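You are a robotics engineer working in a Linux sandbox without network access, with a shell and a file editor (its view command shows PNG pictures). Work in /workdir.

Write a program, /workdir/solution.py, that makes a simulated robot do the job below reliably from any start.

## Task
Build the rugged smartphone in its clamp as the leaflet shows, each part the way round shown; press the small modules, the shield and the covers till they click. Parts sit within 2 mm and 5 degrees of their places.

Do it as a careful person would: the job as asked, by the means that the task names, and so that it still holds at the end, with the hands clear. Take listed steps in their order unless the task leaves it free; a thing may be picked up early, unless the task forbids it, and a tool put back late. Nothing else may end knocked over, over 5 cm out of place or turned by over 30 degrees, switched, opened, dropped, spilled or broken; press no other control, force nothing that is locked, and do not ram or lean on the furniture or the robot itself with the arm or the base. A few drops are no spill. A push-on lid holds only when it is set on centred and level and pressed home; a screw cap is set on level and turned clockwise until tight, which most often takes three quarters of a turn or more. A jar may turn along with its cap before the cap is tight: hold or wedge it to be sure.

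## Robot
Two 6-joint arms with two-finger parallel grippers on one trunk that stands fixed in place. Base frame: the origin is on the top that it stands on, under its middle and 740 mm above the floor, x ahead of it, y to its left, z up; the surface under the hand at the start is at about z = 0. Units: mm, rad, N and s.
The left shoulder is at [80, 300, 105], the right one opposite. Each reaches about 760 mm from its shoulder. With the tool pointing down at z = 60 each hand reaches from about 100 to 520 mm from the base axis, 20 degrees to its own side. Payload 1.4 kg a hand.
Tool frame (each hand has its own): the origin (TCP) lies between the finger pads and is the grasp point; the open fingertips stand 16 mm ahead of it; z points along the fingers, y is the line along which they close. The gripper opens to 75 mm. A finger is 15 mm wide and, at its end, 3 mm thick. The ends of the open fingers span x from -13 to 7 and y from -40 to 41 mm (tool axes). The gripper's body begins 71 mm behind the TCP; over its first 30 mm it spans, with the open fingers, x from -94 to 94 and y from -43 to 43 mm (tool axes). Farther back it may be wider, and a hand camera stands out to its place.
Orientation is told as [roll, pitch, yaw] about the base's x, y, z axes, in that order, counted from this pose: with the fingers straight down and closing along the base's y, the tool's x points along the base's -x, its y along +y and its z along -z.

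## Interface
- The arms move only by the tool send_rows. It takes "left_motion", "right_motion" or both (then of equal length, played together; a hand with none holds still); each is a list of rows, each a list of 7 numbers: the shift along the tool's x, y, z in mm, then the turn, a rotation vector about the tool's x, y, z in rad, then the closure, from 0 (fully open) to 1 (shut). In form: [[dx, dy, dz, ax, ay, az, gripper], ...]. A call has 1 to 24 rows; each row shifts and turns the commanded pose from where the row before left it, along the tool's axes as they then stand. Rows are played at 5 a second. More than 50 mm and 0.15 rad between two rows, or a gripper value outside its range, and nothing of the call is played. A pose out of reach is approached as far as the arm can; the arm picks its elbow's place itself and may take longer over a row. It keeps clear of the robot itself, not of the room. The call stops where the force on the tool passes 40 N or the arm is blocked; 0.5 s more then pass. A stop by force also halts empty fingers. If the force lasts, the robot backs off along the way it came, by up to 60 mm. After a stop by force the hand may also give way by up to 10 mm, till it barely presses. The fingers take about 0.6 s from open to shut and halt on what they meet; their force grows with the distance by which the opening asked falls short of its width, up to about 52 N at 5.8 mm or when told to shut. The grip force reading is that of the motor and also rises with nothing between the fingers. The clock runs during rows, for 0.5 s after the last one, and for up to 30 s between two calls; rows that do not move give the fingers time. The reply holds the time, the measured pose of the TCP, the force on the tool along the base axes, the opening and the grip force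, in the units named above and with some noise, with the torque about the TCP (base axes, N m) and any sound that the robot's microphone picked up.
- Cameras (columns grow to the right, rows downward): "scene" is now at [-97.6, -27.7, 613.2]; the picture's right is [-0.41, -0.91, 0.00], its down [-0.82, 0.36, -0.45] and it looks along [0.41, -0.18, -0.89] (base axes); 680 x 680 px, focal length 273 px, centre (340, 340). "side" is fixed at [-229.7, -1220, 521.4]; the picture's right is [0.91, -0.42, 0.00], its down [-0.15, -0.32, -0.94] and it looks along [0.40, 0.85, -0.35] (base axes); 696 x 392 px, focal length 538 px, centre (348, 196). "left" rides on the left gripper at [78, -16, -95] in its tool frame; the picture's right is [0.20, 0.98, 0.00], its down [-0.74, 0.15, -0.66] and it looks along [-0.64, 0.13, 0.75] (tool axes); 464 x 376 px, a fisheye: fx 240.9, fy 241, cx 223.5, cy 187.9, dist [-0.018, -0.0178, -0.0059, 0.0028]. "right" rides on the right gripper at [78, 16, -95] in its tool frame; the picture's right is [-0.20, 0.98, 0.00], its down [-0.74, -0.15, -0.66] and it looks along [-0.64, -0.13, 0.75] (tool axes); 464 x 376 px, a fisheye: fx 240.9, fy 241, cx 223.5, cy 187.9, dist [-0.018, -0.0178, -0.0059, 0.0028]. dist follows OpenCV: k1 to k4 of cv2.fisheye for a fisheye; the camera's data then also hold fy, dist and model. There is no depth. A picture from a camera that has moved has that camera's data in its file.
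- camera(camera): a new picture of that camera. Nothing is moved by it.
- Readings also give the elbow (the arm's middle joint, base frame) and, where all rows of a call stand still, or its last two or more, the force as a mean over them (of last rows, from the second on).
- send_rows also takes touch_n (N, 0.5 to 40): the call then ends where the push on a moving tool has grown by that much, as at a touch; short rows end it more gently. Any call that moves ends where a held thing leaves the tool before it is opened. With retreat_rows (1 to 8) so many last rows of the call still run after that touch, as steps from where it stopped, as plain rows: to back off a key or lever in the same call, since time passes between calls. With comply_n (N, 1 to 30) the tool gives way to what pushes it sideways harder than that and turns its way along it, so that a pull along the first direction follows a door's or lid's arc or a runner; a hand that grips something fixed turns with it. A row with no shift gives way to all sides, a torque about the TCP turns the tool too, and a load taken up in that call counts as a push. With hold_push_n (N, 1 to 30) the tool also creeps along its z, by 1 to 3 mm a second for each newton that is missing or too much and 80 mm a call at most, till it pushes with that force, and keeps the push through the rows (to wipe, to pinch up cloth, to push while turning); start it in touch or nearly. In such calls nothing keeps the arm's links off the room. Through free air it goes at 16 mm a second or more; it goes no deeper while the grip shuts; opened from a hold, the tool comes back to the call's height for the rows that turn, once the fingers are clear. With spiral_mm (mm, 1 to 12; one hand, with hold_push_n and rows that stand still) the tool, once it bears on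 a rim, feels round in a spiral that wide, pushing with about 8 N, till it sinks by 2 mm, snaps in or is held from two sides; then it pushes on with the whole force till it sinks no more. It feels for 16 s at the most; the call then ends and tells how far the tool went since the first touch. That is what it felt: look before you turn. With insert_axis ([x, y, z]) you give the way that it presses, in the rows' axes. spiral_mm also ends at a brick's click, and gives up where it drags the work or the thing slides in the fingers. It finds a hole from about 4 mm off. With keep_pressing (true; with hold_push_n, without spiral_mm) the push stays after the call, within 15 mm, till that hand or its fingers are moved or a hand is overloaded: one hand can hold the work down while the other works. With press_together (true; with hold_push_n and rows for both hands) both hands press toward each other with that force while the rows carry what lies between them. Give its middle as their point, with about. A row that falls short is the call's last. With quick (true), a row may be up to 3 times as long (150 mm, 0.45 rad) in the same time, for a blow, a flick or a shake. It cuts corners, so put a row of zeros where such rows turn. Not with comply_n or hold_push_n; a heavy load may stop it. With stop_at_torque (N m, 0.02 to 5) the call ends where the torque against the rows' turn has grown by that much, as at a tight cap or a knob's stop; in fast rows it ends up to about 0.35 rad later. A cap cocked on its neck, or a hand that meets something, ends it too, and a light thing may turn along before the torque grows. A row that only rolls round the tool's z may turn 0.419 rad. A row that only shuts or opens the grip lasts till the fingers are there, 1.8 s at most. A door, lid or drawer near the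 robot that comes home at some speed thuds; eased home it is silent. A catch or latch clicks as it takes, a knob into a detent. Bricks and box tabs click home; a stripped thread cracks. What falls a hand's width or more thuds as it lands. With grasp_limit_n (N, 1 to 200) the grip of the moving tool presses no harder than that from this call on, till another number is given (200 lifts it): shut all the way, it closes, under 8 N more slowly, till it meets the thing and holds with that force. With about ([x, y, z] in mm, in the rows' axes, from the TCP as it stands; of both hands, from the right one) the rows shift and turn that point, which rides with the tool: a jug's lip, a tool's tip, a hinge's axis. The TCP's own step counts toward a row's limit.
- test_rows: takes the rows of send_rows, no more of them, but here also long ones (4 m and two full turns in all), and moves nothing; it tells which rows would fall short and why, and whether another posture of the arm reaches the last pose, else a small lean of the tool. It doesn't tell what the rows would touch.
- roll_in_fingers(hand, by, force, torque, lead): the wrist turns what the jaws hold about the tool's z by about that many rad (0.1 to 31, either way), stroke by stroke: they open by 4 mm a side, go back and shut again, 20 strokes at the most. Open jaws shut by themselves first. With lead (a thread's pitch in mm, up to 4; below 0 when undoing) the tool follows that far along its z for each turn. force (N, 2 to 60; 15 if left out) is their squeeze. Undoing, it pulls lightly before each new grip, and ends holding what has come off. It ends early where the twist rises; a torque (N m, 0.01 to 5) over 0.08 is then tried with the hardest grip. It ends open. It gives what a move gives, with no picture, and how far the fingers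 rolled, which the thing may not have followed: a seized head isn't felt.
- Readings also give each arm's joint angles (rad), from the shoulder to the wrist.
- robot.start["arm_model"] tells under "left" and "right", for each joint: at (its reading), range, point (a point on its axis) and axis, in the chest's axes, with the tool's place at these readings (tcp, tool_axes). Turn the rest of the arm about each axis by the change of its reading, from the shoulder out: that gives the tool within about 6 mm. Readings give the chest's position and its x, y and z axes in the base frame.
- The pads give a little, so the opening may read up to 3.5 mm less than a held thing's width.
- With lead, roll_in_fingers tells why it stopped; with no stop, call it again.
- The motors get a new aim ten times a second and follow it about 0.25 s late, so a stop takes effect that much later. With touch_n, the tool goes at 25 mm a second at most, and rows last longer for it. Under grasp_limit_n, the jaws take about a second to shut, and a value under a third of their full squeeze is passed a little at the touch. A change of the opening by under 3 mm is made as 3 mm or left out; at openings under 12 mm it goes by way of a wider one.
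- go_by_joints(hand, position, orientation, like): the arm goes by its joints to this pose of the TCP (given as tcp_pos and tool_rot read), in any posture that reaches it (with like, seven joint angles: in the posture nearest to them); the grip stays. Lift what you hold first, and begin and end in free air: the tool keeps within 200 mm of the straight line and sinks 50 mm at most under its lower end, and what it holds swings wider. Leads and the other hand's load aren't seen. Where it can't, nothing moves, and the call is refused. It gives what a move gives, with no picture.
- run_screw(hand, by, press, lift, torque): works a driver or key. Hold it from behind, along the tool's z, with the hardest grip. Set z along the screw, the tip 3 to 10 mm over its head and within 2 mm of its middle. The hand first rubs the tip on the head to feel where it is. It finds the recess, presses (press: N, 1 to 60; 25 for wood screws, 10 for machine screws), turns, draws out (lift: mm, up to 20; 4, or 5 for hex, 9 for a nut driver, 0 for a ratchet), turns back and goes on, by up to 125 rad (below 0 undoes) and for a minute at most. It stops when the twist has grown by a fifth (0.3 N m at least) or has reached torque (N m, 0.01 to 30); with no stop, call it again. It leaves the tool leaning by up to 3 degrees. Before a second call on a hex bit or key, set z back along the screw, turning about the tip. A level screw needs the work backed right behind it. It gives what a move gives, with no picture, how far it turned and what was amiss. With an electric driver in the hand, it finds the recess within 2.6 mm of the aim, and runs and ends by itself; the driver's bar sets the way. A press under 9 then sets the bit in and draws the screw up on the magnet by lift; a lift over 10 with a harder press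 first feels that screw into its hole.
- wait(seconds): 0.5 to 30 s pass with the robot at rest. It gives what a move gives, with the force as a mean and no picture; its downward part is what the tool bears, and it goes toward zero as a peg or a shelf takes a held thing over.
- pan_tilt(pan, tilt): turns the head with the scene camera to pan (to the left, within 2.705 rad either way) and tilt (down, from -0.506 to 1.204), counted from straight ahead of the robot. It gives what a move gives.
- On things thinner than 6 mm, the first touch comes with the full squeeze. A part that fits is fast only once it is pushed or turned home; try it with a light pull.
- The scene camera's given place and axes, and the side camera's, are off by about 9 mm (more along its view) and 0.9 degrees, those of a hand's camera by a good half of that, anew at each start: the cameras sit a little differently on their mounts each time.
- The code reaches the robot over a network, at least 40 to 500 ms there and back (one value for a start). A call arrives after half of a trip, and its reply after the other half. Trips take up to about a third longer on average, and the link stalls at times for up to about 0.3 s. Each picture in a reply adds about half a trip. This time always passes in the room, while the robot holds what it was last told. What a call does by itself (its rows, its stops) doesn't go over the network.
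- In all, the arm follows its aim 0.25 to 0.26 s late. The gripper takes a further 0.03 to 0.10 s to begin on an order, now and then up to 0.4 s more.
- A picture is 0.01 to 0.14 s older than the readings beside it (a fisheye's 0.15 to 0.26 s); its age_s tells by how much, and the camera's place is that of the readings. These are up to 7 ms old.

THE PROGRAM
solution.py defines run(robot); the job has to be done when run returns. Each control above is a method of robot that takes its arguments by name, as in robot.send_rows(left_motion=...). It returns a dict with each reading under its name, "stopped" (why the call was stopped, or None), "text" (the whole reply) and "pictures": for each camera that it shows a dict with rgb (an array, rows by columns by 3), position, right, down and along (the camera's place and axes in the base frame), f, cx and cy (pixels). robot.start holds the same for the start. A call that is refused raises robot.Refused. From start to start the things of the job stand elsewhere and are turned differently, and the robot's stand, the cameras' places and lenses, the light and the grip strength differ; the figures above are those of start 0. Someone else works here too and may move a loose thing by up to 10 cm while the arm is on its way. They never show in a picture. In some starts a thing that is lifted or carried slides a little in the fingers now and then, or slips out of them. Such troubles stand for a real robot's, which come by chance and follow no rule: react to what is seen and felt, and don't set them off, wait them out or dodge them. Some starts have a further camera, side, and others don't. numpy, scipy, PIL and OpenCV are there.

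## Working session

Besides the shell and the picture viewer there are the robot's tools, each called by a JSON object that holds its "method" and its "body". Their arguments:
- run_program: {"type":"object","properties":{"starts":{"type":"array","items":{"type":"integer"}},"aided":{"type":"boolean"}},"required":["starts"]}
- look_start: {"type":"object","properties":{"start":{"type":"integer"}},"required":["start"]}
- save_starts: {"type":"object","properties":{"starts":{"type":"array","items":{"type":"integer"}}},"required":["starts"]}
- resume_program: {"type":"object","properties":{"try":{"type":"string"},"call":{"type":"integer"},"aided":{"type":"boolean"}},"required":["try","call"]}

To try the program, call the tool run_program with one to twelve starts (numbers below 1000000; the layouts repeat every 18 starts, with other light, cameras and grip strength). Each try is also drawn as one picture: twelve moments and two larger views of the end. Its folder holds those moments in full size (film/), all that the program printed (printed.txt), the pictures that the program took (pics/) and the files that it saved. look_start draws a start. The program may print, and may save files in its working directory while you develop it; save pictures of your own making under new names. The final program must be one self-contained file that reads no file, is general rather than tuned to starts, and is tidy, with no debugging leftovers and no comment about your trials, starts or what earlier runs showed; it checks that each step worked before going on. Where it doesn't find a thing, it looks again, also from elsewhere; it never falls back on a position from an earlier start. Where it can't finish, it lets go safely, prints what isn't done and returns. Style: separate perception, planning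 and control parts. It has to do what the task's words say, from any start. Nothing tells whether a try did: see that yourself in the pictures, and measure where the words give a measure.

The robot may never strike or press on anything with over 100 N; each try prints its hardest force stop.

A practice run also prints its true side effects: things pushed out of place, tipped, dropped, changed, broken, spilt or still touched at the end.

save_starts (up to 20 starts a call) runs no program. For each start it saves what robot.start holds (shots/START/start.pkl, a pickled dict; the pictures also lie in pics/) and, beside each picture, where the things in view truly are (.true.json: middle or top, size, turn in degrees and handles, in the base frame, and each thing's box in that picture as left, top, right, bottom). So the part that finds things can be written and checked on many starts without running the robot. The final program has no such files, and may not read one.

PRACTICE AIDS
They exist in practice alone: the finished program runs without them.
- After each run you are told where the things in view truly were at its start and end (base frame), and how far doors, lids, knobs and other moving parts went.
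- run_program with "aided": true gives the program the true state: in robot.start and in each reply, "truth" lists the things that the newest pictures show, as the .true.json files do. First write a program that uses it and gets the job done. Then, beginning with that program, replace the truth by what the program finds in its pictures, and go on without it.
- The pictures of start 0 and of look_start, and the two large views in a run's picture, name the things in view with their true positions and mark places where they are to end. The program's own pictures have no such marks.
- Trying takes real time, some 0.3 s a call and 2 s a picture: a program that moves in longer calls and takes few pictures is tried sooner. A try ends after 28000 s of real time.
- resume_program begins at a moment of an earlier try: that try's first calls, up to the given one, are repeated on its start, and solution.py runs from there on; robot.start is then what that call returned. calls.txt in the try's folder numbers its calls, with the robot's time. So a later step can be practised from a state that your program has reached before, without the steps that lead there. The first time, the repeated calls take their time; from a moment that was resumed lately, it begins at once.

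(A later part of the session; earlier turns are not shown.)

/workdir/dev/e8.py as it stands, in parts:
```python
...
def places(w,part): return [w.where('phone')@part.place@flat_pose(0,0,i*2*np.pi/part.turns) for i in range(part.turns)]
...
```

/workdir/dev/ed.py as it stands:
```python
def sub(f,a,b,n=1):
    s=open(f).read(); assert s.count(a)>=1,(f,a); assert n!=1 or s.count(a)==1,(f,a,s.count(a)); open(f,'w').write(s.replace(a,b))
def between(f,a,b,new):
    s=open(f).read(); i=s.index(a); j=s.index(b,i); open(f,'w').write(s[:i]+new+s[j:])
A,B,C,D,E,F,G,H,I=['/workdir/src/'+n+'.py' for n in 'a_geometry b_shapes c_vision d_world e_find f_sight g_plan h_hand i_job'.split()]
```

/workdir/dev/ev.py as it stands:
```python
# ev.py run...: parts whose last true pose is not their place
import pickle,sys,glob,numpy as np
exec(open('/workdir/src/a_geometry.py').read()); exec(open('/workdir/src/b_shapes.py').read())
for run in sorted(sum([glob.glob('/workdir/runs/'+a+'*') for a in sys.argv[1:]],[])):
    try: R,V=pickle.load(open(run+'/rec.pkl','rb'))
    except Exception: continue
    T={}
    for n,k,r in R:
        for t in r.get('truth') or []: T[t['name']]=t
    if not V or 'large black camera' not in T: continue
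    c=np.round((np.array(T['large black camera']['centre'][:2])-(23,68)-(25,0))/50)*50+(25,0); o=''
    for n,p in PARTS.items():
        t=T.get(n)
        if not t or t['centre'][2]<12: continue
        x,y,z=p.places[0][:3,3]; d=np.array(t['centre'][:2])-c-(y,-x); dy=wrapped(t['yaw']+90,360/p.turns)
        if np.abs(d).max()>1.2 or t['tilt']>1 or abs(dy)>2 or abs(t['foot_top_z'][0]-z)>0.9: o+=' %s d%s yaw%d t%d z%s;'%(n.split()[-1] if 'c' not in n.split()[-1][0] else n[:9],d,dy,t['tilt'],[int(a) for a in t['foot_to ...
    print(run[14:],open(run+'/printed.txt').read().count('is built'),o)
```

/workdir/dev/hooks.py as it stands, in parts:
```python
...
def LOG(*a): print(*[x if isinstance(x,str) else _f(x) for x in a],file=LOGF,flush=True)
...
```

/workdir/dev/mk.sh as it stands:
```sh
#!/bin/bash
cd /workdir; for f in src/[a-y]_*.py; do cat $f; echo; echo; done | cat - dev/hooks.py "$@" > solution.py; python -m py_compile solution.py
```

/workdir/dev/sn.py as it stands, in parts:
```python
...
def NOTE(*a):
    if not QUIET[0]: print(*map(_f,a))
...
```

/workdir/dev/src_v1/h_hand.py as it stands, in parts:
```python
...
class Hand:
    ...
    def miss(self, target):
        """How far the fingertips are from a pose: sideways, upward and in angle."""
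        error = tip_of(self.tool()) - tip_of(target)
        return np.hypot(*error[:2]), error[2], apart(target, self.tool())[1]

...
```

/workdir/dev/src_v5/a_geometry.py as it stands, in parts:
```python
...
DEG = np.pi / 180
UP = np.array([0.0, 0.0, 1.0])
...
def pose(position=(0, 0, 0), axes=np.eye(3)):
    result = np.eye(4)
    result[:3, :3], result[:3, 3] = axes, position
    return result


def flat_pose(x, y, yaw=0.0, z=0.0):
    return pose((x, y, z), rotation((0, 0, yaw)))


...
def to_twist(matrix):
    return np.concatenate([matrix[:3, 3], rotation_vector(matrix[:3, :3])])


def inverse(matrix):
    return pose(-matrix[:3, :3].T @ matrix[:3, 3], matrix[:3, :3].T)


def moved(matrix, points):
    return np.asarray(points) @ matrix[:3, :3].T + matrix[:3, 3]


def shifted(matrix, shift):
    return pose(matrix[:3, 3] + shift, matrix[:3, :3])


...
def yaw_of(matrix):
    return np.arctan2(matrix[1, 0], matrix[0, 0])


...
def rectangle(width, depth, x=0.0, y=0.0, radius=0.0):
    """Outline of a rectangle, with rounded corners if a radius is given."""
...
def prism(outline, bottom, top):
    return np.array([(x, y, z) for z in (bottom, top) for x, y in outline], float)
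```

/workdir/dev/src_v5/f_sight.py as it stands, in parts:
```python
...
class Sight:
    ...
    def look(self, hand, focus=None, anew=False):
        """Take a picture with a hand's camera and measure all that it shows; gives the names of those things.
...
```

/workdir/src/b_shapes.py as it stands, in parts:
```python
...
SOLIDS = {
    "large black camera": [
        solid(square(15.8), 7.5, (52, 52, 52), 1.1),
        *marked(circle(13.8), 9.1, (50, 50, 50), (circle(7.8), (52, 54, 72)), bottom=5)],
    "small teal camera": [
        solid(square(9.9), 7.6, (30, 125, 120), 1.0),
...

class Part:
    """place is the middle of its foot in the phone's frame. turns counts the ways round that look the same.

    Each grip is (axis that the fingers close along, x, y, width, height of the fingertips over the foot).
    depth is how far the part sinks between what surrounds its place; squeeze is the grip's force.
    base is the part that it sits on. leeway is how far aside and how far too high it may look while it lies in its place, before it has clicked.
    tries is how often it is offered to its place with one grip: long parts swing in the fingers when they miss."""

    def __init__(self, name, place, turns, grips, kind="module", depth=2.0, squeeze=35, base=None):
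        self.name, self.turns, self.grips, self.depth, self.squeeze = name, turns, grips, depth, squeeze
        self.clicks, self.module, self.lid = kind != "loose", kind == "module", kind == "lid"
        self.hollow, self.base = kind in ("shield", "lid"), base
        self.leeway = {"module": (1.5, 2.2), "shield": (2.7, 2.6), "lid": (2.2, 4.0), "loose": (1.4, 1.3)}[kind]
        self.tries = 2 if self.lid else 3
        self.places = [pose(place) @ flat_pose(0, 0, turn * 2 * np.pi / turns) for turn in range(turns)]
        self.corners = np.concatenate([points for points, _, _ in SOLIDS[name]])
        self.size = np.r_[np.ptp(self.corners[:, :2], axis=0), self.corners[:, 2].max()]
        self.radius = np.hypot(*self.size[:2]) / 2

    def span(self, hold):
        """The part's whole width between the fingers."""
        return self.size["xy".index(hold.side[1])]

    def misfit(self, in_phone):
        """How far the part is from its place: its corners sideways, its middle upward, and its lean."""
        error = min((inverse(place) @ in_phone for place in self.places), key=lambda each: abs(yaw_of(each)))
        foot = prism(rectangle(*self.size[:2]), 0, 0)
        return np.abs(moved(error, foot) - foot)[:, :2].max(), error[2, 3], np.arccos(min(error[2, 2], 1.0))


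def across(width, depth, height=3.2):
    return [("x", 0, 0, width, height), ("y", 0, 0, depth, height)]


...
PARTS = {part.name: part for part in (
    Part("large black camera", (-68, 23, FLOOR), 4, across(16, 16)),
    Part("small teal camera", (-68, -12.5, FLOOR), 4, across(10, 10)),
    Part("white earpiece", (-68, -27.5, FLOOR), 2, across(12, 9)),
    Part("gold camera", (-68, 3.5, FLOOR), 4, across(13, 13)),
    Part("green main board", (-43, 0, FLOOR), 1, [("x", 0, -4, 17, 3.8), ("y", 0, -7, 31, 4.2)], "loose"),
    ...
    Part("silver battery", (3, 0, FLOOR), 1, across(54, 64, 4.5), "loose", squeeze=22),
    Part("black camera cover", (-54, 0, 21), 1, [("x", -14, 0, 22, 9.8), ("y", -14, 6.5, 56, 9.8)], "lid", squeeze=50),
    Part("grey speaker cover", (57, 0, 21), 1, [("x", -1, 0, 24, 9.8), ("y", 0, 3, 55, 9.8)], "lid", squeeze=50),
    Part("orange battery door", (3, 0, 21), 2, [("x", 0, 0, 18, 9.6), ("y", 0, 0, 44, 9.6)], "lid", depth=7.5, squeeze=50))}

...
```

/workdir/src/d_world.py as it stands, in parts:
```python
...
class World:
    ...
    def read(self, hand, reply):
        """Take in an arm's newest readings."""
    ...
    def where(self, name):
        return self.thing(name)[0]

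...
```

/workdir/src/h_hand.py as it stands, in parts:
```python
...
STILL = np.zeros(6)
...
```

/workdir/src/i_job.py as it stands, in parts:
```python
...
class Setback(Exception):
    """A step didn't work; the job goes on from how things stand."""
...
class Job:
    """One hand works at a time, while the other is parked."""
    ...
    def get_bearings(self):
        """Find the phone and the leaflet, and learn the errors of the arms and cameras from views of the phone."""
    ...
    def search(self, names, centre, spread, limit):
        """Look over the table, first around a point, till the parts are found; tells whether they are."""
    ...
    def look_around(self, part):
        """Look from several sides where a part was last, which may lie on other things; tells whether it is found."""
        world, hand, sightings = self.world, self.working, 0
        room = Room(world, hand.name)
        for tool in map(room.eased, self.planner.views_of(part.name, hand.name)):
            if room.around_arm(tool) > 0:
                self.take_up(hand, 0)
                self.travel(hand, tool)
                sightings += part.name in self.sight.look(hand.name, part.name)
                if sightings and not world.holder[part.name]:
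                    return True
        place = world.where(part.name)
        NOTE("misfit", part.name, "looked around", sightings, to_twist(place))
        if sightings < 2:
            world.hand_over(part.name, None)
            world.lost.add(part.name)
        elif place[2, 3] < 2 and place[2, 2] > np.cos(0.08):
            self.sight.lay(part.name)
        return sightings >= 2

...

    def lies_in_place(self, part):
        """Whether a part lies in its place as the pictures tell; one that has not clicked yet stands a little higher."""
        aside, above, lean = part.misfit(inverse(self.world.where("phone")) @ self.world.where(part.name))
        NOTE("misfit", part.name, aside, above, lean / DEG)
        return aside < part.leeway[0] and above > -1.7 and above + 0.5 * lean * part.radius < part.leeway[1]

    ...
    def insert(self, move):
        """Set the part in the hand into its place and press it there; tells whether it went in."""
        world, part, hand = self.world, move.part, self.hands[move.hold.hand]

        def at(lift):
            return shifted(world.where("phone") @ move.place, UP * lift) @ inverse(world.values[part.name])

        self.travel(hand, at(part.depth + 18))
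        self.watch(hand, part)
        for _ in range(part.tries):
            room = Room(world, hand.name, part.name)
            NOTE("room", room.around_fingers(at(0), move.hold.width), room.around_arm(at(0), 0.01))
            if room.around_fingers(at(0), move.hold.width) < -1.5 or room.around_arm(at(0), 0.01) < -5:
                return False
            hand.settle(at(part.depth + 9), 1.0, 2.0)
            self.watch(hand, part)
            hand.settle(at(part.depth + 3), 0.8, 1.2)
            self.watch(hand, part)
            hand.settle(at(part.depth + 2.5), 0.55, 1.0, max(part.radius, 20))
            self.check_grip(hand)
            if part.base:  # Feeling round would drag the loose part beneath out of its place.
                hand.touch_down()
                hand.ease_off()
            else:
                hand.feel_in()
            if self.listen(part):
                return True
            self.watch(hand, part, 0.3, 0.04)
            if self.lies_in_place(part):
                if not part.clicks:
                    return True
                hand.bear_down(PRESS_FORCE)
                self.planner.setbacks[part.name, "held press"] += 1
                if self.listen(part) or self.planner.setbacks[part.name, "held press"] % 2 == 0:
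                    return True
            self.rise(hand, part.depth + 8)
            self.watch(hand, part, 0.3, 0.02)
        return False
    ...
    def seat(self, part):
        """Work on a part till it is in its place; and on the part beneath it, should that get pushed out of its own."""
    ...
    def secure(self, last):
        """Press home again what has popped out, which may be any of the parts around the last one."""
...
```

```bash
cd /workdir && cat > /tmp/e5.py <<'E'
exec(open('/workdir/dev/ed.py').read())
between(B,'class Part:','    def span(self, hold):','''class Part:
    """place is the middle of its foot in the phone's frame. turns counts the ways round that look the same.

    Each grip is (axis that the fingers close along, x, y, width, height of the fingertips over the foot).
    depth is how far the part sinks between what surrounds its place; squeeze is the grip's force.
    base is the part that it sits on, and between are the parts that it goes between.
    leeway is how far aside and how far too high it may look while it lies in its place, before it has clicked.
    tries is how often it is offered to its place with one grip: long parts swing in the fingers when they miss."""

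    def __init__(self, name, place, turns, grips, kind="module", depth=2.0, squeeze=35, base=None, between=()):
        self.name, self.turns, self.grips, self.depth, self.squeeze = name, turns, grips, depth, squeeze
        self.clicks, self.module, self.cover, self.lid = kind != "loose", kind == "module", kind == "cover", kind in ("cover", "door")
        self.hollow, self.base, self.between = self.lid or kind == "shield", base, between
        self.leeway = {"module": (1.5, 2.2), "shield": (2.7, 2.6), "loose": (1.4, 1.3)}.get(kind, (2.2, 4.0))
        self.tries = {"cover": 6, "door": 2}.get(kind, 3)
        self.places = [pose(place) @ flat_pose(0, 0, turn * 2 * np.pi / turns) for turn in range(turns)]
        self.corners = np.concatenate([points for points, _, _ in SOLIDS[name]])
        self.size = np.r_[np.ptp(self.corners[:, :2], axis=0), self.corners[:, 2].max()]
        self.radius = np.hypot(*self.size[:2]) / 2

''')
between(B,'    def misfit(self, in_phone):','def across(','''    def error(self, in_phone):
        """A pose in the phone's frame, as seen from the part's place."""
        return min((inverse(place) @ in_phone for place in self.places), key=lambda each: abs(yaw_of(each)))

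    def misfit(self, in_phone):
        """How far the part is from its place: its corners sideways, its middle upward, and its lean."""
        error, foot = self.error(in_phone), prism(rectangle(*self.size[:2]), 0, 0)
        return np.abs(moved(error, foot) - foot)[:, :2].max(), error[2, 3], np.arccos(min(error[2, 2], 1.0))

    def jut(self, in_phone):
        """How far a corner of a cover juts out into the room that the door needs."""
        error = self.error(in_phone)
        return self.size[1] / 2 * abs(yaw_of(error)) - np.sign(in_phone[0, 3]) * error[0, 3]


''')
sub(B,'(-54, 0, 21), 1,','(-54.15, 0, 21), 1,')
sub(B,'(57, 0, 21), 1,','(57.25, 0, 21), 1,')
sub(B,'9.8)], "lid", squeeze=50),','9.8)], "cover", squeeze=50),',2)
sub(B,'''"lid", depth=7.5, squeeze=50)''','''"door", depth=7.5, squeeze=50,
         between=("black camera cover", "grey speaker cover"))''')
sub(I,'''    def lies_in_place(self, part):
        """Whether a part lies in its place as the pictures tell; one that has not clicked yet stands a little higher."""
        aside, above, lean = part.misfit(inverse(self.world.where("phone")) @ self.world.where(part.name))
''','''    def in_phone(self, part):
        return inverse(self.world.where("phone")) @ self.world.where(part.name)

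    def aim(self, move):
        """Where a part is to go, in the base frame; a door goes by how the covers beside it sit."""
        errors = [to_twist(part.error(self.in_phone(part))) for part in map(PARTS.get, move.part.between)]
        shift, _, _, _, _, turn = np.mean(errors or [STILL], axis=0)
        return self.world.where("phone") @ shifted(move.place, (shift, 0, 0)) @ flat_pose(0, 0, turn)

    def lies_in_place(self, part):
        """Whether a part lies in its place as the pictures tell; one that has not clicked yet stands a little higher."""
        aside, above, lean = part.misfit(self.in_phone(part))
''')
sub(I,'''shifted(world.where("phone") @ move.place, UP * lift) @ inverse''','''shifted(self.aim(move), UP * lift) @ inverse''')
sub(I,'''        for _ in range(part.tries):
''','''        for attempt in range(part.tries):
''')
sub(I,'''            if part.base:  # Feeling round would drag the loose part beneath out of its place.
''','''            NOTE("pre", to_twist(part.error(self.in_phone(part))) * (1, 1, 1, 57, 57, 57))
            if part.base or part.cover:  # Feeling round would drag a part beneath along, and turn a cover askew.
''')
sub(I,'''            if self.lies_in_place(part):
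                if not part.clicks:''','''            NOTE("post", to_twist(part.error(self.in_phone(part))) * (1, 1, 1, 57, 57, 57), part.jut(self.in_phone(part)))
            askew = part.cover and part.jut(self.in_phone(part)) > 0.25 + 0.1 * attempt
            if self.lies_in_place(part) and not askew:
                if not part.clicks:''')
sub(I,'''            self.sight.look(hand.name, part.name)
        else:
            raise Setback(f"the {part.name} did not go in")''','''            self.sight.look(hand.name, part.name)
            NOTE("final", to_twist(part.error(self.in_phone(part))) * (1, 1, 1, 57, 57, 57))
        else:
            raise Setback(f"the {part.name} did not go in")''')
E
python /tmp/e5.py; cat > dev/exp_last.py <<'E'

def build(s):
    w=s.world; s.get_bearings(); pre=list(PARTS.values())[-4:]
    s.search([p.name for p in pre],w.where('phone')[:3,3],300,24)
    for p in pre: s.seat(p); s.secure(p)
    for n in ('black camera cover','grey speaker cover'):
        e=inverse(PARTS[n].places[0])@w.values[n]; LOG('end',n[:3],'%5.2f %5.2f y%5.2f'%(e[0,3],e[1,3],yaw_of(e)/DEG))
Job.build=build
E
dev/mk.sh dev/exp_last.py
```

```text
(no output)
```

{"method": "run_program", "body": {"starts": [29,45,51,53], "aided": true}}

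```text
start 29: the program ran to its end; ended at 370 s after 251 calls; force stops 0; side effects: none; picture: runs/028_start29/film.png
truly, at the start (base frame, mm): green main board middle [345.0, 225.0, 4.0], turned -167.0 degrees; silver battery middle [160.0, 230.0, 5.0], turned -76.0 degrees; large black camera middle [214.0, 103.0, 4.0], turned 54.0 degrees; gold camera middle [249.0, 139.0, 4.0], turned -163.0 degrees; small teal camera middle [443.0, 39.0, 4.0], turned 55.0 degrees; white earpiece middle [318.0, 126.0, 4.0], turned -122.0 degrees; loudspeaker middle [312.0, -103.0, 4.0], turned 71.0 degrees; blue charging module middle [279.0, 69.0, 4.0], turned -140.0 degrees; yellow card reader middle [462.0, 136.0, 3.0], turned -151.0 degrees; silver buzzer middle [404.0, 184.0, 3.0], turned 30.0 degrees; red headphone jack middle [128.0, -157.0, 4.0], turned -17.0 degrees; black camera cover middle [107.0, 14.0, 7.0], turned -139.0 degrees; grey speaker cover middle [475.0, -224.0, 7.0], turned 126.0 degrees; orange battery door middle [289.0, -394.0, 7.0], turned -1.0 degrees; copper shield middle [283.0, 15.0, 3.0], turned -94.0 degrees; leaflet middle [622.0, 66.0, 133.0], turned -90.0 degrees
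truly, at the end (base frame, mm): green main board middle [345.0, 225.0, 4.0], turned -167.0 degrees; silver battery middle [375.0, 47.0, 23.0], turned -90.0 degrees; large black camera middle [214.0, 103.0, 4.0], turned 54.0 degrees; gold camera middle [249.0, 139.0, 4.0], turned -163.0 degrees; small teal camera middle [443.0, 39.0, 4.0], turned 55.0 degrees; white earpiece middle [318.0, 126.0, 4.0], turned -122.0 degrees; loudspeaker middle [312.0, -103.0, 4.0], turned 71.0 degrees; blue charging module middle [279.0, 69.0, 4.0], turned -140.0 degrees; yellow card reader middle [462.0, 136.0, 3.0], turned -151.0 degrees; silver buzzer middle [404.0, 184.0, 3.0], turned 30.0 degrees; red headphone jack middle [128.0, -157.0, 4.0], turned -17.0 degrees; black camera cover middle [375.0, 104.0, 28.0], turned -90.0 degrees; grey speaker cover middle [375.0, -7.0, 28.0], turned -90.0 degrees; orange battery door middle [375.0, 47.0, 28.0], turned 91.0 degrees; copper shield middle [283.0, 15.0, 3.0], turned -94.0 degrees
The phone is built.
calls 252 pics 63 cpu 85

start 45: the program ran to its end; ended at 436 s after 323 calls; force stops 0; side effects: none; picture: runs/028_start45/film.png
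truly, at the start (base frame, mm): green main board middle [273.0, -204.0, 4.0], turned -143.0 degrees; silver battery middle [272.0, 16.0, 5.0], turned -117.0 degrees; large black camera middle [478.0, 150.0, 4.0], turned 180.0 degrees; gold camera middle [308.0, 123.0, 4.0], turned -123.0 degrees; small teal camera middle [431.0, -78.0, 4.0], turned -68.0 degrees; loudspeaker middle [306.0, -103.0, 4.0], turned -152.0 degrees; blue charging module middle [404.0, -249.0, 4.0], turned 56.0 degrees; yellow card reader middle [208.0, -255.0, 3.0], turned -4.0 degrees; silver buzzer middle [136.0, 78.0, 3.0], turned 27.0 degrees; red headphone jack middle [396.0, -321.0, 4.0], turned 147.0 degrees; black camera cover middle [561.0, -353.0, 7.0], turned 0.0 degrees; grey speaker cover middle [268.0, -393.0, 7.0], turned -85.0 degrees; orange battery door middle [238.0, -521.0, 7.0], turned -83.0 degrees; copper shield middle [361.0, 71.0, 3.0], turned -139.0 degrees; leaflet middle [609.0, -32.0, 133.0], turned -91.0 degrees
truly, at the end (base frame, mm): green main board middle [273.0, -204.0, 4.0], turned -143.0 degrees; silver battery middle [375.0, -103.0, 23.0], turned -90.0 degrees; large black camera middle [478.0, 150.0, 4.0], turned 180.0 degrees; gold camera middle [308.0, 123.0, 4.0], turned -123.0 degrees; white earpiece middle [223.0, -88.0, 4.0], turned 72.0 degrees; loudspeaker middle [306.0, -103.0, 4.0], turned -152.0 degrees; blue charging module middle [404.0, -249.0, 4.0], turned 56.0 degrees; yellow card reader middle [208.0, -255.0, 3.0], turned -4.0 degrees; silver buzzer middle [136.0, 78.0, 3.0], turned 27.0 degrees; red headphone jack middle [396.0, -321.0, 4.0], turned 147.0 degrees; black camera cover middle [375.0, -46.0, 28.0], turned -90.0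 degrees; grey speaker cover middle [375.0, -157.0, 28.0], turned -90.0 degrees; orange battery door middle [375.0, -103.0, 28.0], turned -90.0 degrees; copper shield middle [361.0, 71.0, 3.0], turned -139.0 degrees
Setback: the grey speaker cover did not go in.
The phone is built.
calls 324 pics 85 cpu 107

start 51: the program ran to its end; ended at 595 s after 323 calls; force stops 0; side effects: none; picture: runs/028_start51/film.png
truly, at the start (base frame, mm): green main board middle [233.0, 362.0, 4.0], turned -147.0 degrees; silver battery middle [423.0, 425.0, 5.0], turned 102.0 degrees; large black camera middle [241.0, -39.0, 4.0], turned 166.0 degrees; gold camera middle [400.0, 308.0, 4.0], turned -69.0 degrees; small teal camera middle [147.0, 180.0, 4.0], turned 64.0 degrees; white earpiece middle [331.0, 190.0, 4.0], turned 120.0 degrees; loudspeaker middle [234.0, -183.0, 4.0], turned -132.0 degrees; blue charging module middle [408.0, 209.0, 4.0], turned -103.0 degrees; yellow card reader middle [292.0, 178.0, 3.0], turned 55.0 degrees; silver buzzer middle [433.0, -118.0, 3.0], turned 137.0 degrees; red headphone jack middle [168.0, 137.0, 4.0], turned 147.0 degrees; black camera cover middle [338.0, -177.0, 7.0], turned 158.0 degrees; grey speaker cover middle [216.0, 75.0, 7.0], turned 74.0 degrees; orange battery door middle [474.0, -248.0, 7.0], turned 119.0 degrees; copper shield middle [193.0, 183.0, 3.0], turned -107.0 degrees; leaflet middle [611.0, 90.0, 133.0], turned -92.0 degrees
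truly, at the end (base frame, mm): green main board middle [233.0, 362.0, 4.0], turned -147.0 degrees; silver battery middle [375.0, 47.0, 23.0], turned -90.0 degrees; large black camera middle [241.0, -39.0, 4.0], turned 166.0 degrees; gold camera middle [400.0, 308.0, 4.0], turned -69.0 degrees; small teal camera middle [147.0, 180.0, 4.0], turned 64.0 degrees; white earpiece middle [331.0, 190.0, 4.0], turned 120.0 degrees; loudspeaker middle [234.0, -183.0, 4.0], turned -132.0 degrees; blue charging module middle [408.0, 209.0, 4.0], turned -103.0 degrees; yellow card reader middle [292.0, 178.0, 3.0], turned 55.0 degrees; silver buzzer middle [433.0, -118.0, 3.0], turned 137.0 degrees; red headphone jack middle [168.0, 137.0, 4.0], turned 147.0 degrees; black camera cover middle [375.0, 104.0, 28.0], turned -90.0 degrees; grey speaker cover middle [375.0, -7.0, 28.0], turned -90.0 degrees; orange battery door middle [375.0, 47.0, 28.0], turned 90.0 degrees; copper shield middle [193.0, 183.0, 3.0], turned -107.0 degrees
The phone is built.
calls 324 pics 85 cpu 90

start 53: the program ran to its end; ended at 460 s after 271 calls; force stops 0; side effects: none; picture: runs/028_start53/film.png
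truly, at the start (base frame, mm): green main board middle [294.0, 186.0, 4.0], turned -144.0 degrees; silver battery middle [197.0, 377.0, 5.0], turned 135.0 degrees; large black camera middle [424.0, 209.0, 4.0], turned 70.0 degrees; gold camera middle [384.0, 270.0, 4.0], turned 137.0 degrees; small teal camera middle [464.0, -54.0, 4.0], turned 178.0 degrees; white earpiece middle [468.0, 77.0, 4.0], turned 102.0 degrees; loudspeaker middle [377.0, -149.0, 4.0], turned 5.0 degrees; blue charging module middle [207.0, 194.0, 4.0], turned -18.0 degrees; yellow card reader middle [382.0, -103.0, 3.0], turned -45.0 degrees; silver buzzer middle [461.0, -246.0, 3.0], turned -5.0 degrees; red headphone jack middle [294.0, -33.0, 4.0], turned -58.0 degrees; black camera cover middle [253.0, -321.0, 7.0], turned -63.0 degrees; grey speaker cover middle [254.0, -118.0, 7.0], turned -109.0 degrees; orange battery door middle [387.0, -316.0, 7.0], turned 26.0 degrees; copper shield middle [412.0, 371.0, 3.0], turned -81.0 degrees; leaflet middle [592.0, 59.0, 133.0], turned -88.0 degrees
truly, at the end (base frame, mm): green main board middle [294.0, 186.0, 4.0], turned -144.0 degrees; silver battery middle [375.0, 47.0, 23.0], turned -90.0 degrees; large black camera middle [424.0, 209.0, 4.0], turned 70.0 degrees; gold camera middle [384.0, 270.0, 4.0], turned 137.0 degrees; white earpiece middle [468.0, 77.0, 4.0], turned 102.0 degrees; loudspeaker middle [377.0, -149.0, 4.0], turned 5.0 degrees; blue charging module middle [207.0, 194.0, 4.0], turned -18.0 degrees; yellow card reader middle [382.0, -103.0, 3.0], turned -45.0 degrees; silver buzzer middle [461.0, -246.0, 3.0], turned -5.0 degrees; red headphone jack middle [294.0, -33.0, 4.0], turned -58.0 degrees; black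 camera cover middle [375.0, 104.0, 28.0], turned -90.0 degrees; grey speaker cover middle [375.0, -7.0, 28.0], turned -90.0 degrees; orange battery door middle [375.0, 47.0, 28.0], turned -90.0 degrees; copper shield middle [412.0, 371.0, 3.0], turned -81.0 degrees
The phone is built.
calls 272 pics 73 cpu 81
```

```bash
cd /workdir && python dev/st.py 028; for r in runs/028*; do awk '/^PART black/{f=1} f' $r/log.txt | grep -E "^(pre|post|final|end|MOVE|bear)" | sed -E 's/^MOVE (\w+)[a-z ]*\((\w)\w+ (\w).*/\n\1 \2\3/; s/^(pre|post|final) \[(\S+) (\S+) \S+ \S+ \S+ (\S+)\]/\1(\2 \3 y\4)/; s/^pre/ |/; s/^post/>/' | tr '\n' ' ' | sed -E 's/ (black|grey|orange|end bla)/\n\1/g'; echo; done
```

```text
29   batt:ps blaV:pb* greV:pb* door:pS
45   batt:ps blaV:ppb* greV:pb!pb* door:pS
51   batt:ps blaV:dpb* greV:pb* door:dpS
53   batt:ps blaV:ddpb* greV:pb* door:dpsb*

black lx  |(0.39 -0.35 y-0.02) >(0.72 -0.45 y0.06) 0.76  |(-0.21 -0.2 y0.06) >(0.82 -0.98 y0.23) 0.99  |(0.01 0.25 y-0.09) >(0.69 -1.81 y-0.22) 0.84  |(-0.41 -0.25 y0.19) >(0.39 -0.62 y0.02) 0.40 bear final(0.42 -0.42 y-0.22) 
grey ry  |(-0.47 -0.21 y0.08) >(-0.1 -0.02 y0.18) 0.23 bear final(-0.06 -0.02 y0.41) 
orange ry  |(-0.22 0.37 y0.07) final(0.04 0.08 y0.33)
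end bla  0.30 -0.44 y-0.34 end gre -0.36  0.01 y 0.57 

black rx 
black rx  |(-0.17 -0.42 y0.29) >(-0.02 -0.83 y0.16) 0.09 bear final(0.4 -0.35 y0.03) 
grey rx  |(-0.21 -0.19 y0.28) >(-0.66 -2.9 y0.59) 1.06  |(0.02 -0.33 y0.08) >(0.26 0.03 y0.25) -0.08  |(-0.37 0.14 y-0.09) >(-0.99 0.44 y0.39) 1.25  |(0.17 -0.25 y0.1) >(-1.56 -2.34 y0.61) 1.96  |(0.11 -0.02 y-0.02) >(-1.63 -2.14 y-0.77) 2.21  |(0.12 -0.43 y0.13) >(0.01 0.01 y0.17) 0.11 bear 
grey ry  |(0.4 -0.13 y-0.12) >(0.17 0.37 y-0.33) 0.06 bear final(-0.41 -0.05 y-0.4) 
orange rx  |(-0.03 0.39 y-0.35) final(0.01 -0.2 y0.16)
end bla -0.09 -0.33 y-0.15 end gre -0.04 -0.30 y-0.31 

black rx 
black lx  |(-0.24 -0.21 y0.34) >(0.14 0.01 y0.43) 0.44  |(0.21 -0.58 y0.06) >(0.7 -0.8 y0.11) 0.78  |(0.32 -0.35 y-0.16) >(0.29 -0.97 y0.48) 0.63  |(-0.05 -0.42 y-0.03) >(0.36 -0.31 y-0.11) 0.43 bear final(0.23 -0.35 y-0.06) 
grey rx  |(0.08 0.32 y-0.1) >(0.28 0.53 y0.14) -0.18 bear final(0.4 0.03 y0.17) 
orange ry 
orange ly  |(0.31 0.05 y0.) final(0.35 -0.05 y0.52)
end bla  0.03 -0.14 y-0.20 end gre  0.44  0.01 y 0.02 

black rx 
black rx 
black ly  |(-0.16 0.49 y-0.02) >(-0.24 0.13 y-0.06) -0.20 bear final(0.1 -0.03 y-0.31) 
grey rx  |(-0.16 -0.1 y0.09) >(-0.05 0.38 y0.07) 0.10 bear final(0.2 0.04 y0.03) 
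orange ry 
orange ly  |(0.03 -0.22 y-0.19) >(0.91 0.77 y-0.43) -0.61 bear final(0.23 -0.1 y-0.62)
end bla  0.03  0.04 y-0.09 end gre  0.27  0.12 y-0.05 
```

```bash
cd /workdir && cp -r src dev/src_v6 && dev/mk.sh && cat dev/inject.py
```

```text
# Fault injection: drops the part in the hand near the end of some carries.
import random
_send=Hand.send; DROPS=collections.Counter()
def send(s,rows,**o):
    job=JOB[0]; part=job.held_by(s); seed=int(abs(job.robot.start['left_tcp_pos'][2])*1000)
    if INJECT(job) and part and len(rows)>=5 and not o and not DROPS[part.name]:
        rnd=random.Random(seed+len(REC)); end=s.tool()
        for r in rows: end=end@from_twist(r)
        if apart(end,job.world.where('phone'))[0]<130 and rnd.random()<0.55:
            DROPS[part.name]+=1; k=max(len(rows)-rnd.choice((0,1,2,2,3,3,4)),2); _send(s,rows[:k-1]); gap=s.gap()
            s.closure=1-min(gap+8,75)/75; _send(s,rows[k-1:k]+[STILL]*2); LOG('INJECT',part.name); s.shift(12*UP); s.set_gap(0); return False
    return _send(s,rows,**o)
Hand.send=send
INJECT=lambda job:True
```

{"method": "run_program", "body": {"starts": [54,55,56,57,58,59], "aided": true}}

```text
start 54: the program ran to its end; ended at 1301 s after 870 calls; force stops 0; side effects: none; picture: runs/029_start54/film.png
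truly, at the start (base frame, mm): green main board middle [193.0, 18.0, 4.0], turned 5.0 degrees; silver battery middle [109.0, 69.0, 5.0], turned 41.0 degrees; large black camera middle [351.0, -106.0, 4.0], turned -136.0 degrees; gold camera middle [322.0, 42.0, 4.0], turned 40.0 degrees; small teal camera middle [164.0, -233.0, 4.0], turned -169.0 degrees; white earpiece middle [374.0, -7.0, 4.0], turned -77.0 degrees; loudspeaker middle [355.0, -204.0, 4.0], turned -64.0 degrees; blue charging module middle [355.0, -276.0, 4.0], turned -103.0 degrees; yellow card reader middle [244.0, -436.0, 3.0], turned -24.0 degrees; silver buzzer middle [186.0, -473.0, 3.0], turned 51.0 degrees; red headphone jack middle [187.0, -87.0, 4.0], turned -59.0 degrees; black camera cover middle [378.0, -391.0, 7.0], turned 180.0 degrees; grey speaker cover middle [278.0, -334.0, 7.0], turned -164.0 degrees; orange battery door middle [174.0, -348.0, 7.0], turned 157.0 degrees; copper shield middle [172.0, 164.0, 3.0], turned 75.0 degrees; leaflet middle [511.0, -123.0, 133.0], turned -91.0 degrees
truly, at the end (base frame, mm): green main board middle [275.0, -57.0, 22.0], turned -90.0 degrees; silver battery middle [275.0, -103.0, 23.0], turned -90.0 degrees; large black camera middle [298.0, -32.0, 23.0], turned -90.0 degrees; gold camera middle [278.0, -32.0, 23.0], turned 0.0 degrees; small teal camera middle [262.0, -32.0, 23.0], turned 90.0 degrees; white earpiece middle [247.0, -32.0, 22.0], turned 90.0 degrees; loudspeaker middle [295.0, -156.0, 22.0], turned -90.0 degrees; blue charging module middle [268.0, -170.0, 22.0], turned 90.0 degrees; yellow card reader middle [270.0, -146.0, 21.0], turned -90.0 degrees; red headphone jack middle [248.0, -169.0, 22.0], turned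 90.0 degrees; black camera cover middle [275.0, -46.0, 28.0], turned -90.0 degrees; grey speaker cover middle [275.0, -157.0, 28.0], turned -90.0 degrees; orange battery door middle [275.0, -103.0, 28.0], turned 90.0 degrees; copper shield middle [268.0, -57.0, 24.0], turned 90.0 degrees; leaflet middle [511.0, -123.0, 133.0], turned -91.0 degrees
Setback: the large black camera is not where it was.
Setback: the blue charging module did not go in.
Setback: the blue charging module did not go in.
Setback: the blue charging module did not go in.
The phone is built.
calls 871 pics 227 cpu 237

start 55: the program ran to its end; ended at 1075 s after 790 calls; force stops 0; side effects: none; picture: runs/029_start55/film.png
truly, at the start (base frame, mm): green main board middle [128.0, 168.0, 4.0], turned 86.0 degrees; silver battery middle [303.0, 325.0, 5.0], turned 86.0 degrees; large black camera middle [377.0, 208.0, 4.0], turned -62.0 degrees; gold camera middle [219.0, 167.0, 4.0], turned 7.0 degrees; small teal camera middle [385.0, 63.0, 4.0], turned 86.0 degrees; white earpiece middle [298.0, 137.0, 4.0], turned 38.0 degrees; loudspeaker middle [179.0, 75.0, 4.0], turned 15.0 degrees; blue charging module middle [272.0, -253.0, 4.0], turned -155.0 degrees; yellow card reader middle [220.0, -312.0, 3.0], turned -167.0 degrees; silver buzzer middle [170.0, -59.0, 3.0], turned 61.0 degrees; red headphone jack middle [359.0, 23.0, 4.0], turned 16.0 degrees; black camera cover middle [311.0, -165.0, 7.0], turned 8.0 degrees; grey speaker cover middle [324.0, -372.0, 7.0], turned 87.0 degrees; orange battery door middle [187.0, -231.0, 7.0], turned 131.0 degrees; copper shield middle [199.0, 293.0, 3.0], turned 34.0 degrees; leaflet middle [524.0, 0.0, 133.0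], turned -90.0 degrees
truly, at the end (base frame, mm): green main board middle [275.0, 43.0, 22.0], turned -90.0 degrees; silver battery middle [275.0, -3.0, 23.0], turned -90.0 degrees; large black camera middle [298.0, 68.0, 23.0], turned -90.0 degrees; gold camera middle [278.0, 68.0, 23.0], turned 90.0 degrees; loudspeaker middle [295.0, -56.0, 22.0], turned -90.0 degrees; blue charging module middle [268.0, -70.0, 22.0], turned -90.0 degrees; yellow card reader middle [270.0, -46.0, 21.0], turned 90.0 degrees; silver buzzer middle [249.0, -47.0, 21.0], turned 90.0 degrees; black camera cover middle [275.0, 54.0, 28.0], turned -90.0 degrees; grey speaker cover middle [275.0, -57.0, 28.0], turned -90.0 degrees; orange battery door middle [275.0, -3.0, 28.0], turned -90.0 degrees; copper shield middle [268.0, 43.0, 24.0], turned -90.0 degrees
Setback: no good grip on the small teal camera.
Setback: no good grip on the white earpiece.
Setback: the orange battery door did not go in.
The phone is built.
calls 791 pics 197 cpu 208

start 56: the program ran to its end; ended at 1187 s after 811 calls; force stops 0; side effects: none; picture: runs/029_start56/film.png
truly, at the start (base frame, mm): green main board middle [306.0, 23.0, 4.0], turned -35.0 degrees; silver battery middle [378.0, 258.0, 5.0], turned 152.0 degrees; large black camera middle [427.0, 456.0, 4.0], turned 39.0 degrees; gold camera middle [435.0, 54.0, 4.0], turned -167.0 degrees; small teal camera middle [219.0, 19.0, 4.0], turned -147.0 degrees; white earpiece middle [227.0, 457.0, 4.0], turned 57.0 degrees; loudspeaker middle [447.0, 108.0, 4.0], turned 142.0 degrees; blue charging module middle [370.0, -94.0, 4.0], turned -178.0 degrees; yellow card reader middle [440.0, -36.0, 3.0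], turned -139.0 degrees; silver buzzer middle [221.0, 102.0, 3.0], turned 122.0 degrees; red headphone jack middle [306.0, 215.0, 4.0], turned 79.0 degrees; black camera cover middle [186.0, -127.0, 7.0], turned 48.0 degrees; grey speaker cover middle [378.0, -183.0, 7.0], turned -151.0 degrees; orange battery door middle [411.0, -294.0, 7.0], turned -153.0 degrees; copper shield middle [259.0, 219.0, 3.0], turned -20.0 degrees; leaflet middle [600.0, -20.0, 133.0], turned -92.0 degrees
truly, at the end (base frame, mm): green main board middle [375.0, 93.0, 22.0], turned -90.0 degrees; silver battery middle [375.0, 47.0, 23.0], turned -90.0 degrees; large black camera middle [398.0, 118.0, 23.0], turned 180.0 degrees; gold camera middle [378.0, 118.0, 23.0], turned 180.0 degrees; small teal camera middle [362.0, 118.0, 23.0], turned -180.0 degrees; white earpiece middle [347.0, 118.0, 22.0], turned -89.0 degrees; loudspeaker middle [395.0, -6.0, 22.0], turned -90.0 degrees; blue charging module middle [368.0, -20.0, 22.0], turned -90.0 degrees; yellow card reader middle [370.0, 4.0, 21.0], turned -180.0 degrees; silver buzzer middle [349.0, 3.0, 21.0], turned 89.0 degrees; red headphone jack middle [348.0, -19.0, 22.0], turned 88.0 degrees; black camera cover middle [375.0, 104.0, 28.0], turned -90.0 degrees; grey speaker cover middle [375.0, -7.0, 28.0], turned -90.0 degrees; orange battery door middle [375.0, 47.0, 28.0], turned -90.0 degrees; copper shield middle [368.0, 93.0, 24.0], turned -90.0 degrees
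The phone is built.
calls 812 pics 195 cpu 182

start 57: the program ran to its end; ended at 1638 s after 1051 calls; force stops 0; side effects: none; picture: runs/029_start57/film.png
truly, at the start (base frame, mm): green main board middle [514.0, 317.0, 4.0], turned 96.0 degrees; silver battery middle [192.0, 316.0, 5.0], turned 25.0 degrees; large black camera middle [171.0, 51.0, 4.0], turned -134.0 degrees; gold camera middle [279.0, 176.0, 4.0], turned 75.0 degrees; small teal camera middle [347.0, 210.0, 4.0], turned -114.0 degrees; white earpiece middle [443.0, -44.0, 4.0], turned -134.0 degrees; loudspeaker middle [487.0, -295.0, 4.0], turned -160.0 degrees; blue charging module middle [465.0, 123.0, 4.0], turned 169.0 degrees; yellow card reader middle [452.0, -7.0, 3.0], turned -104.0 degrees; silver buzzer middle [465.0, -89.0, 3.0], turned 179.0 degrees; red headphone jack middle [293.0, 306.0, 4.0], turned 41.0 degrees; black camera cover middle [311.0, -327.0, 7.0], turned 62.0 degrees; grey speaker cover middle [192.0, -179.0, 7.0], turned -36.0 degrees; orange battery door middle [381.0, -176.0, 7.0], turned -24.0 degrees; copper shield middle [363.0, 266.0, 3.0], turned -39.0 degrees; leaflet middle [615.0, 31.0, 133.0], turned -89.0 degrees
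truly, at the end (base frame, mm): green main board middle [375.0, 93.0, 22.0], turned -90.0 degrees; silver battery middle [375.0, 47.0, 23.0], turned -90.0 degrees; large black camera middle [398.0, 118.0, 23.0], turned 91.0 degrees; gold camera middle [378.0, 118.0, 23.0], turned 0.0 degrees; small teal camera middle [362.0, 118.0, 23.0], turned -180.0 degrees; white earpiece middle [347.0, 118.0, 22.0], turned -90.0 degrees; loudspeaker middle [395.0, -6.0, 22.0], turned -90.0 degrees; blue charging module middle [368.0, -20.0, 22.0], turned 90.0 degrees; yellow card reader middle [370.0, 4.0, 21.0], turned -180.0 degrees; silver buzzer middle [349.0, 3.0, 21.0], turned -91.0 degrees; red headphone jack middle [348.0, -19.0, 22.0], turned -90.0 degrees; black camera cover middle [375.0, 104.0, 28.0], turned -90.0 degrees; grey speaker cover middle [375.0, -7.0, 28.0], turned -91.0 degrees; orange battery door middle [375.0, 47.0, 28.0], turned 89.0 degrees; copper shield middle [368.0, 93.0, 24.0], turned -90.0 degrees
Setback: the green main board slipped out of the fingers.
Setback: the silver battery slipped out of the fingers.
Setback: the orange battery door did not go in.
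The phone is built.
calls 1052 pics 240 cpu 303

start 58: the program ran to its end; ended at 1149 s after 725 calls; force stops 0; side effects: none; picture: runs/029_start58/film.png
truly, at the start (base frame, mm): green main board middle [253.0, 162.0, 4.0], turned 46.0 degrees; silver battery middle [376.0, 225.0, 5.0], turned 105.0 degrees; large black camera middle [225.0, 97.0, 4.0], turned -171.0 degrees; gold camera middle [482.0, 27.0, 4.0], turned 28.0 degrees; small teal camera middle [224.0, 316.0, 4.0], turned 154.0 degrees; white earpiece middle [467.0, 163.0, 4.0], turned -58.0 degrees; loudspeaker middle [390.0, -232.0, 4.0], turned 153.0 degrees; blue charging module middle [415.0, -187.0, 4.0], turned -98.0 degrees; yellow card reader middle [502.0, -212.0, 3.0], turned 102.0 degrees; silver buzzer middle [275.0, -25.0, 3.0], turned -161.0 degrees; red headphone jack middle [364.0, 163.0, 4.0], turned 131.0 degrees; black camera cover middle [484.0, -318.0, 7.0], turned -151.0 degrees; grey speaker cover middle [236.0, -320.0, 7.0], turned -54.0 degrees; orange battery door middle [202.0, -198.0, 7.0], turned -25.0 degrees; copper shield middle [339.0, 112.0, 3.0], turned -89.0 degrees; leaflet middle [607.0, 26.0, 133.0], turned -90.0 degrees
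truly, at the end (base frame, mm): green main board middle [375.0, -7.0, 22.0], turned -90.0 degrees; silver battery middle [375.0, -53.0, 23.0], turned -90.0 degrees; large black camera middle [398.0, 18.0, 23.0], turned 180.0 degrees; gold camera middle [378.0, 18.0, 23.0], turned 90.0 degrees; small teal camera middle [362.0, 18.0, 23.0], turned 0.0 degrees; white earpiece middle [347.0, 18.0, 22.0], turned -90.0 degrees; loudspeaker middle [395.0, -106.0, 22.0], turned 90.0 degrees; blue charging module middle [368.0, -120.0, 22.0], turned -90.0 degrees; yellow card reader middle [370.0, -96.0, 21.0], turned 1.0 degrees; silver buzzer middle [349.0, -97.0, 21.0], turned -90.0 degrees; red headphone jack middle [348.0, -119.0, 22.0], turned -90.0 degrees; black camera cover middle [375.0, 4.0, 28.0], turned -90.0 degrees; grey speaker cover middle [375.0, -107.0, 28.0], turned -90.0 degrees; orange battery door middle [375.0, -53.0, 28.0], turned 90.0 degrees; copper shield middle [368.0, -7.0, 24.0], turned -90.0 degrees
The phone is built.
calls 726 pics 178 cpu 168

start 59: the program ran to its end; ended at 1442 s after 938 calls; force stops 1, the hardest at 40 N; side effects: none; picture: runs/029_start59/film.png
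truly, at the start (base frame, mm): green main board middle [282.0, 366.0, 4.0], turned 103.0 degrees; silver battery middle [337.0, 502.0, 5.0], turned -130.0 degrees; large black camera middle [127.0, 163.0, 4.0], turned 102.0 degrees; gold camera middle [167.0, 192.0, 4.0], turned 34.0 degrees; small teal camera middle [429.0, 232.0, 4.0], turned 173.0 degrees; white earpiece middle [218.0, 154.0, 4.0], turned -131.0 degrees; loudspeaker middle [206.0, -215.0, 4.0], turned 161.0 degrees; blue charging module middle [153.0, -214.0, 4.0], turned 69.0 degrees; yellow card reader middle [198.0, -162.0, 3.0], turned 98.0 degrees; silver buzzer middle [251.0, 136.0, 3.0], turned -176.0 degrees; red headphone jack middle [375.0, 261.0, 4.0], turned -44.0 degrees; black camera cover middle [313.0, -147.0, 7.0], turned -74.0 degrees; grey speaker cover middle [64.0, 108.0, 7.0], turned 0.0 degrees; orange battery door middle [223.0, -48.0, 7.0], turned 165.0 degrees; copper shield middle [388.0, 67.0, 3.0], turned 10.0 degrees; leaflet middle [562.0, 24.0, 133.0], turned -91.0 degrees
truly, at the end (base frame, mm): green main board middle [325.0, 143.0, 22.0], turned -90.0 degrees; silver battery middle [325.0, 97.0, 23.0], turned -90.0 degrees; small teal camera middle [312.0, 168.0, 23.0], turned 89.0 degrees; white earpiece middle [297.0, 168.0, 22.0], turned -90.0 degrees; loudspeaker middle [345.0, 44.0, 22.0], turned 91.0 degrees; blue charging module middle [318.0, 30.0, 22.0], turned 90.0 degrees; yellow card reader middle [320.0, 54.0, 21.0], turned 0.0 degrees; silver buzzer middle [299.0, 53.0, 21.0], turned 90.0 degrees; red headphone jack middle [298.0, 31.0, 22.0], turned -91.0 degrees; black camera cover middle [325.0, 154.0, 28.0], turned -90.0 degrees;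 grey speaker cover middle [325.0, 43.0, 28.0], turned -90.0 degrees; orange battery door middle [325.0, 97.0, 28.0], turned -90.0 degrees; copper shield middle [318.0, 143.0, 24.0], turned -90.0 degrees
Setback: no good grip on the green main board.
Setback: no good grip on the green main board.
Setback: no good grip on the green main board.
Setback: no good grip on the green main board.
The phone is built.
calls 939 pics 226 cpu 328
```

```bash
cd /workdir && cat > dev/all.sh <<'E'
#!/bin/bash
python /workdir/dev/st.py $1; python /workdir/dev/ev.py $1 | grep -v " 1 $"; for r in /workdir/runs/$1*; do echo -n "${r##*start} $(grep HEARD $r/log.txt | grep -o 'snap' | wc -l)-$(grep HEARD $r/log.txt | grep -o 'pop' | wc -l) | "; done; echo
E
chmod +x dev/all.sh; dev/all.sh 029
```

```text
54   larC:p!pS smaC:pS earp:pS golC:pS boar:ps shie:pb* jack:pS modu:psss!psss!psss!pS loud:psb* buzz:pS read:pS batt:ps blaV:pb* greV:pb* door:psS
55   larC:pS smaC:p!pS earp:p!pS golC:pS boar:####dps shie:pb* jack:psb* modu:ps* loud:ps* buzz:pS read:pS batt:ps blaV:pb* greV:pb* door:psS!pS
56   larC:pS smaC:pS earp:pS golC:pS boar:ps shie:pb* jack:psS modu:ps* loud:psb* buzz:pS read:psbsb<pop, pop>PbPb*PbPb*Pb* batt:ps blaV:dpb* greV:pb* door:dpSb*
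57   larC:pS smaC:pS earp:dpsb* golC:psS boar:pXps shie:pb* jack:pS modu:pS loud:pS buzz:pS read:pS batt:######dpXps blaV:dpbb* greV:pbbPb* door:dpsbs!psbPb*
58   larC:psb* smaC:pS earp:pS golC:psS boar:ps shie:pb* jack:dpssb* modu:pS loud:pS buzz:psb* read:pS batt:dps blaV:pb* greV:pb* door:psb*
59   larC:pS smaC:pS earp:pS golC:pS boar:p[the force on ]!p!d!p!ps shie:pb* jack:psb* modu:#dpS loud:pS buzz:pS read:pS batt:ps blaV:dpb* greV:pb* door:psSb*
54 13-0 | 55 13-0 | 56 15-2 | 57 13-0 | 58 13-0 | 59 13-0 | 
```

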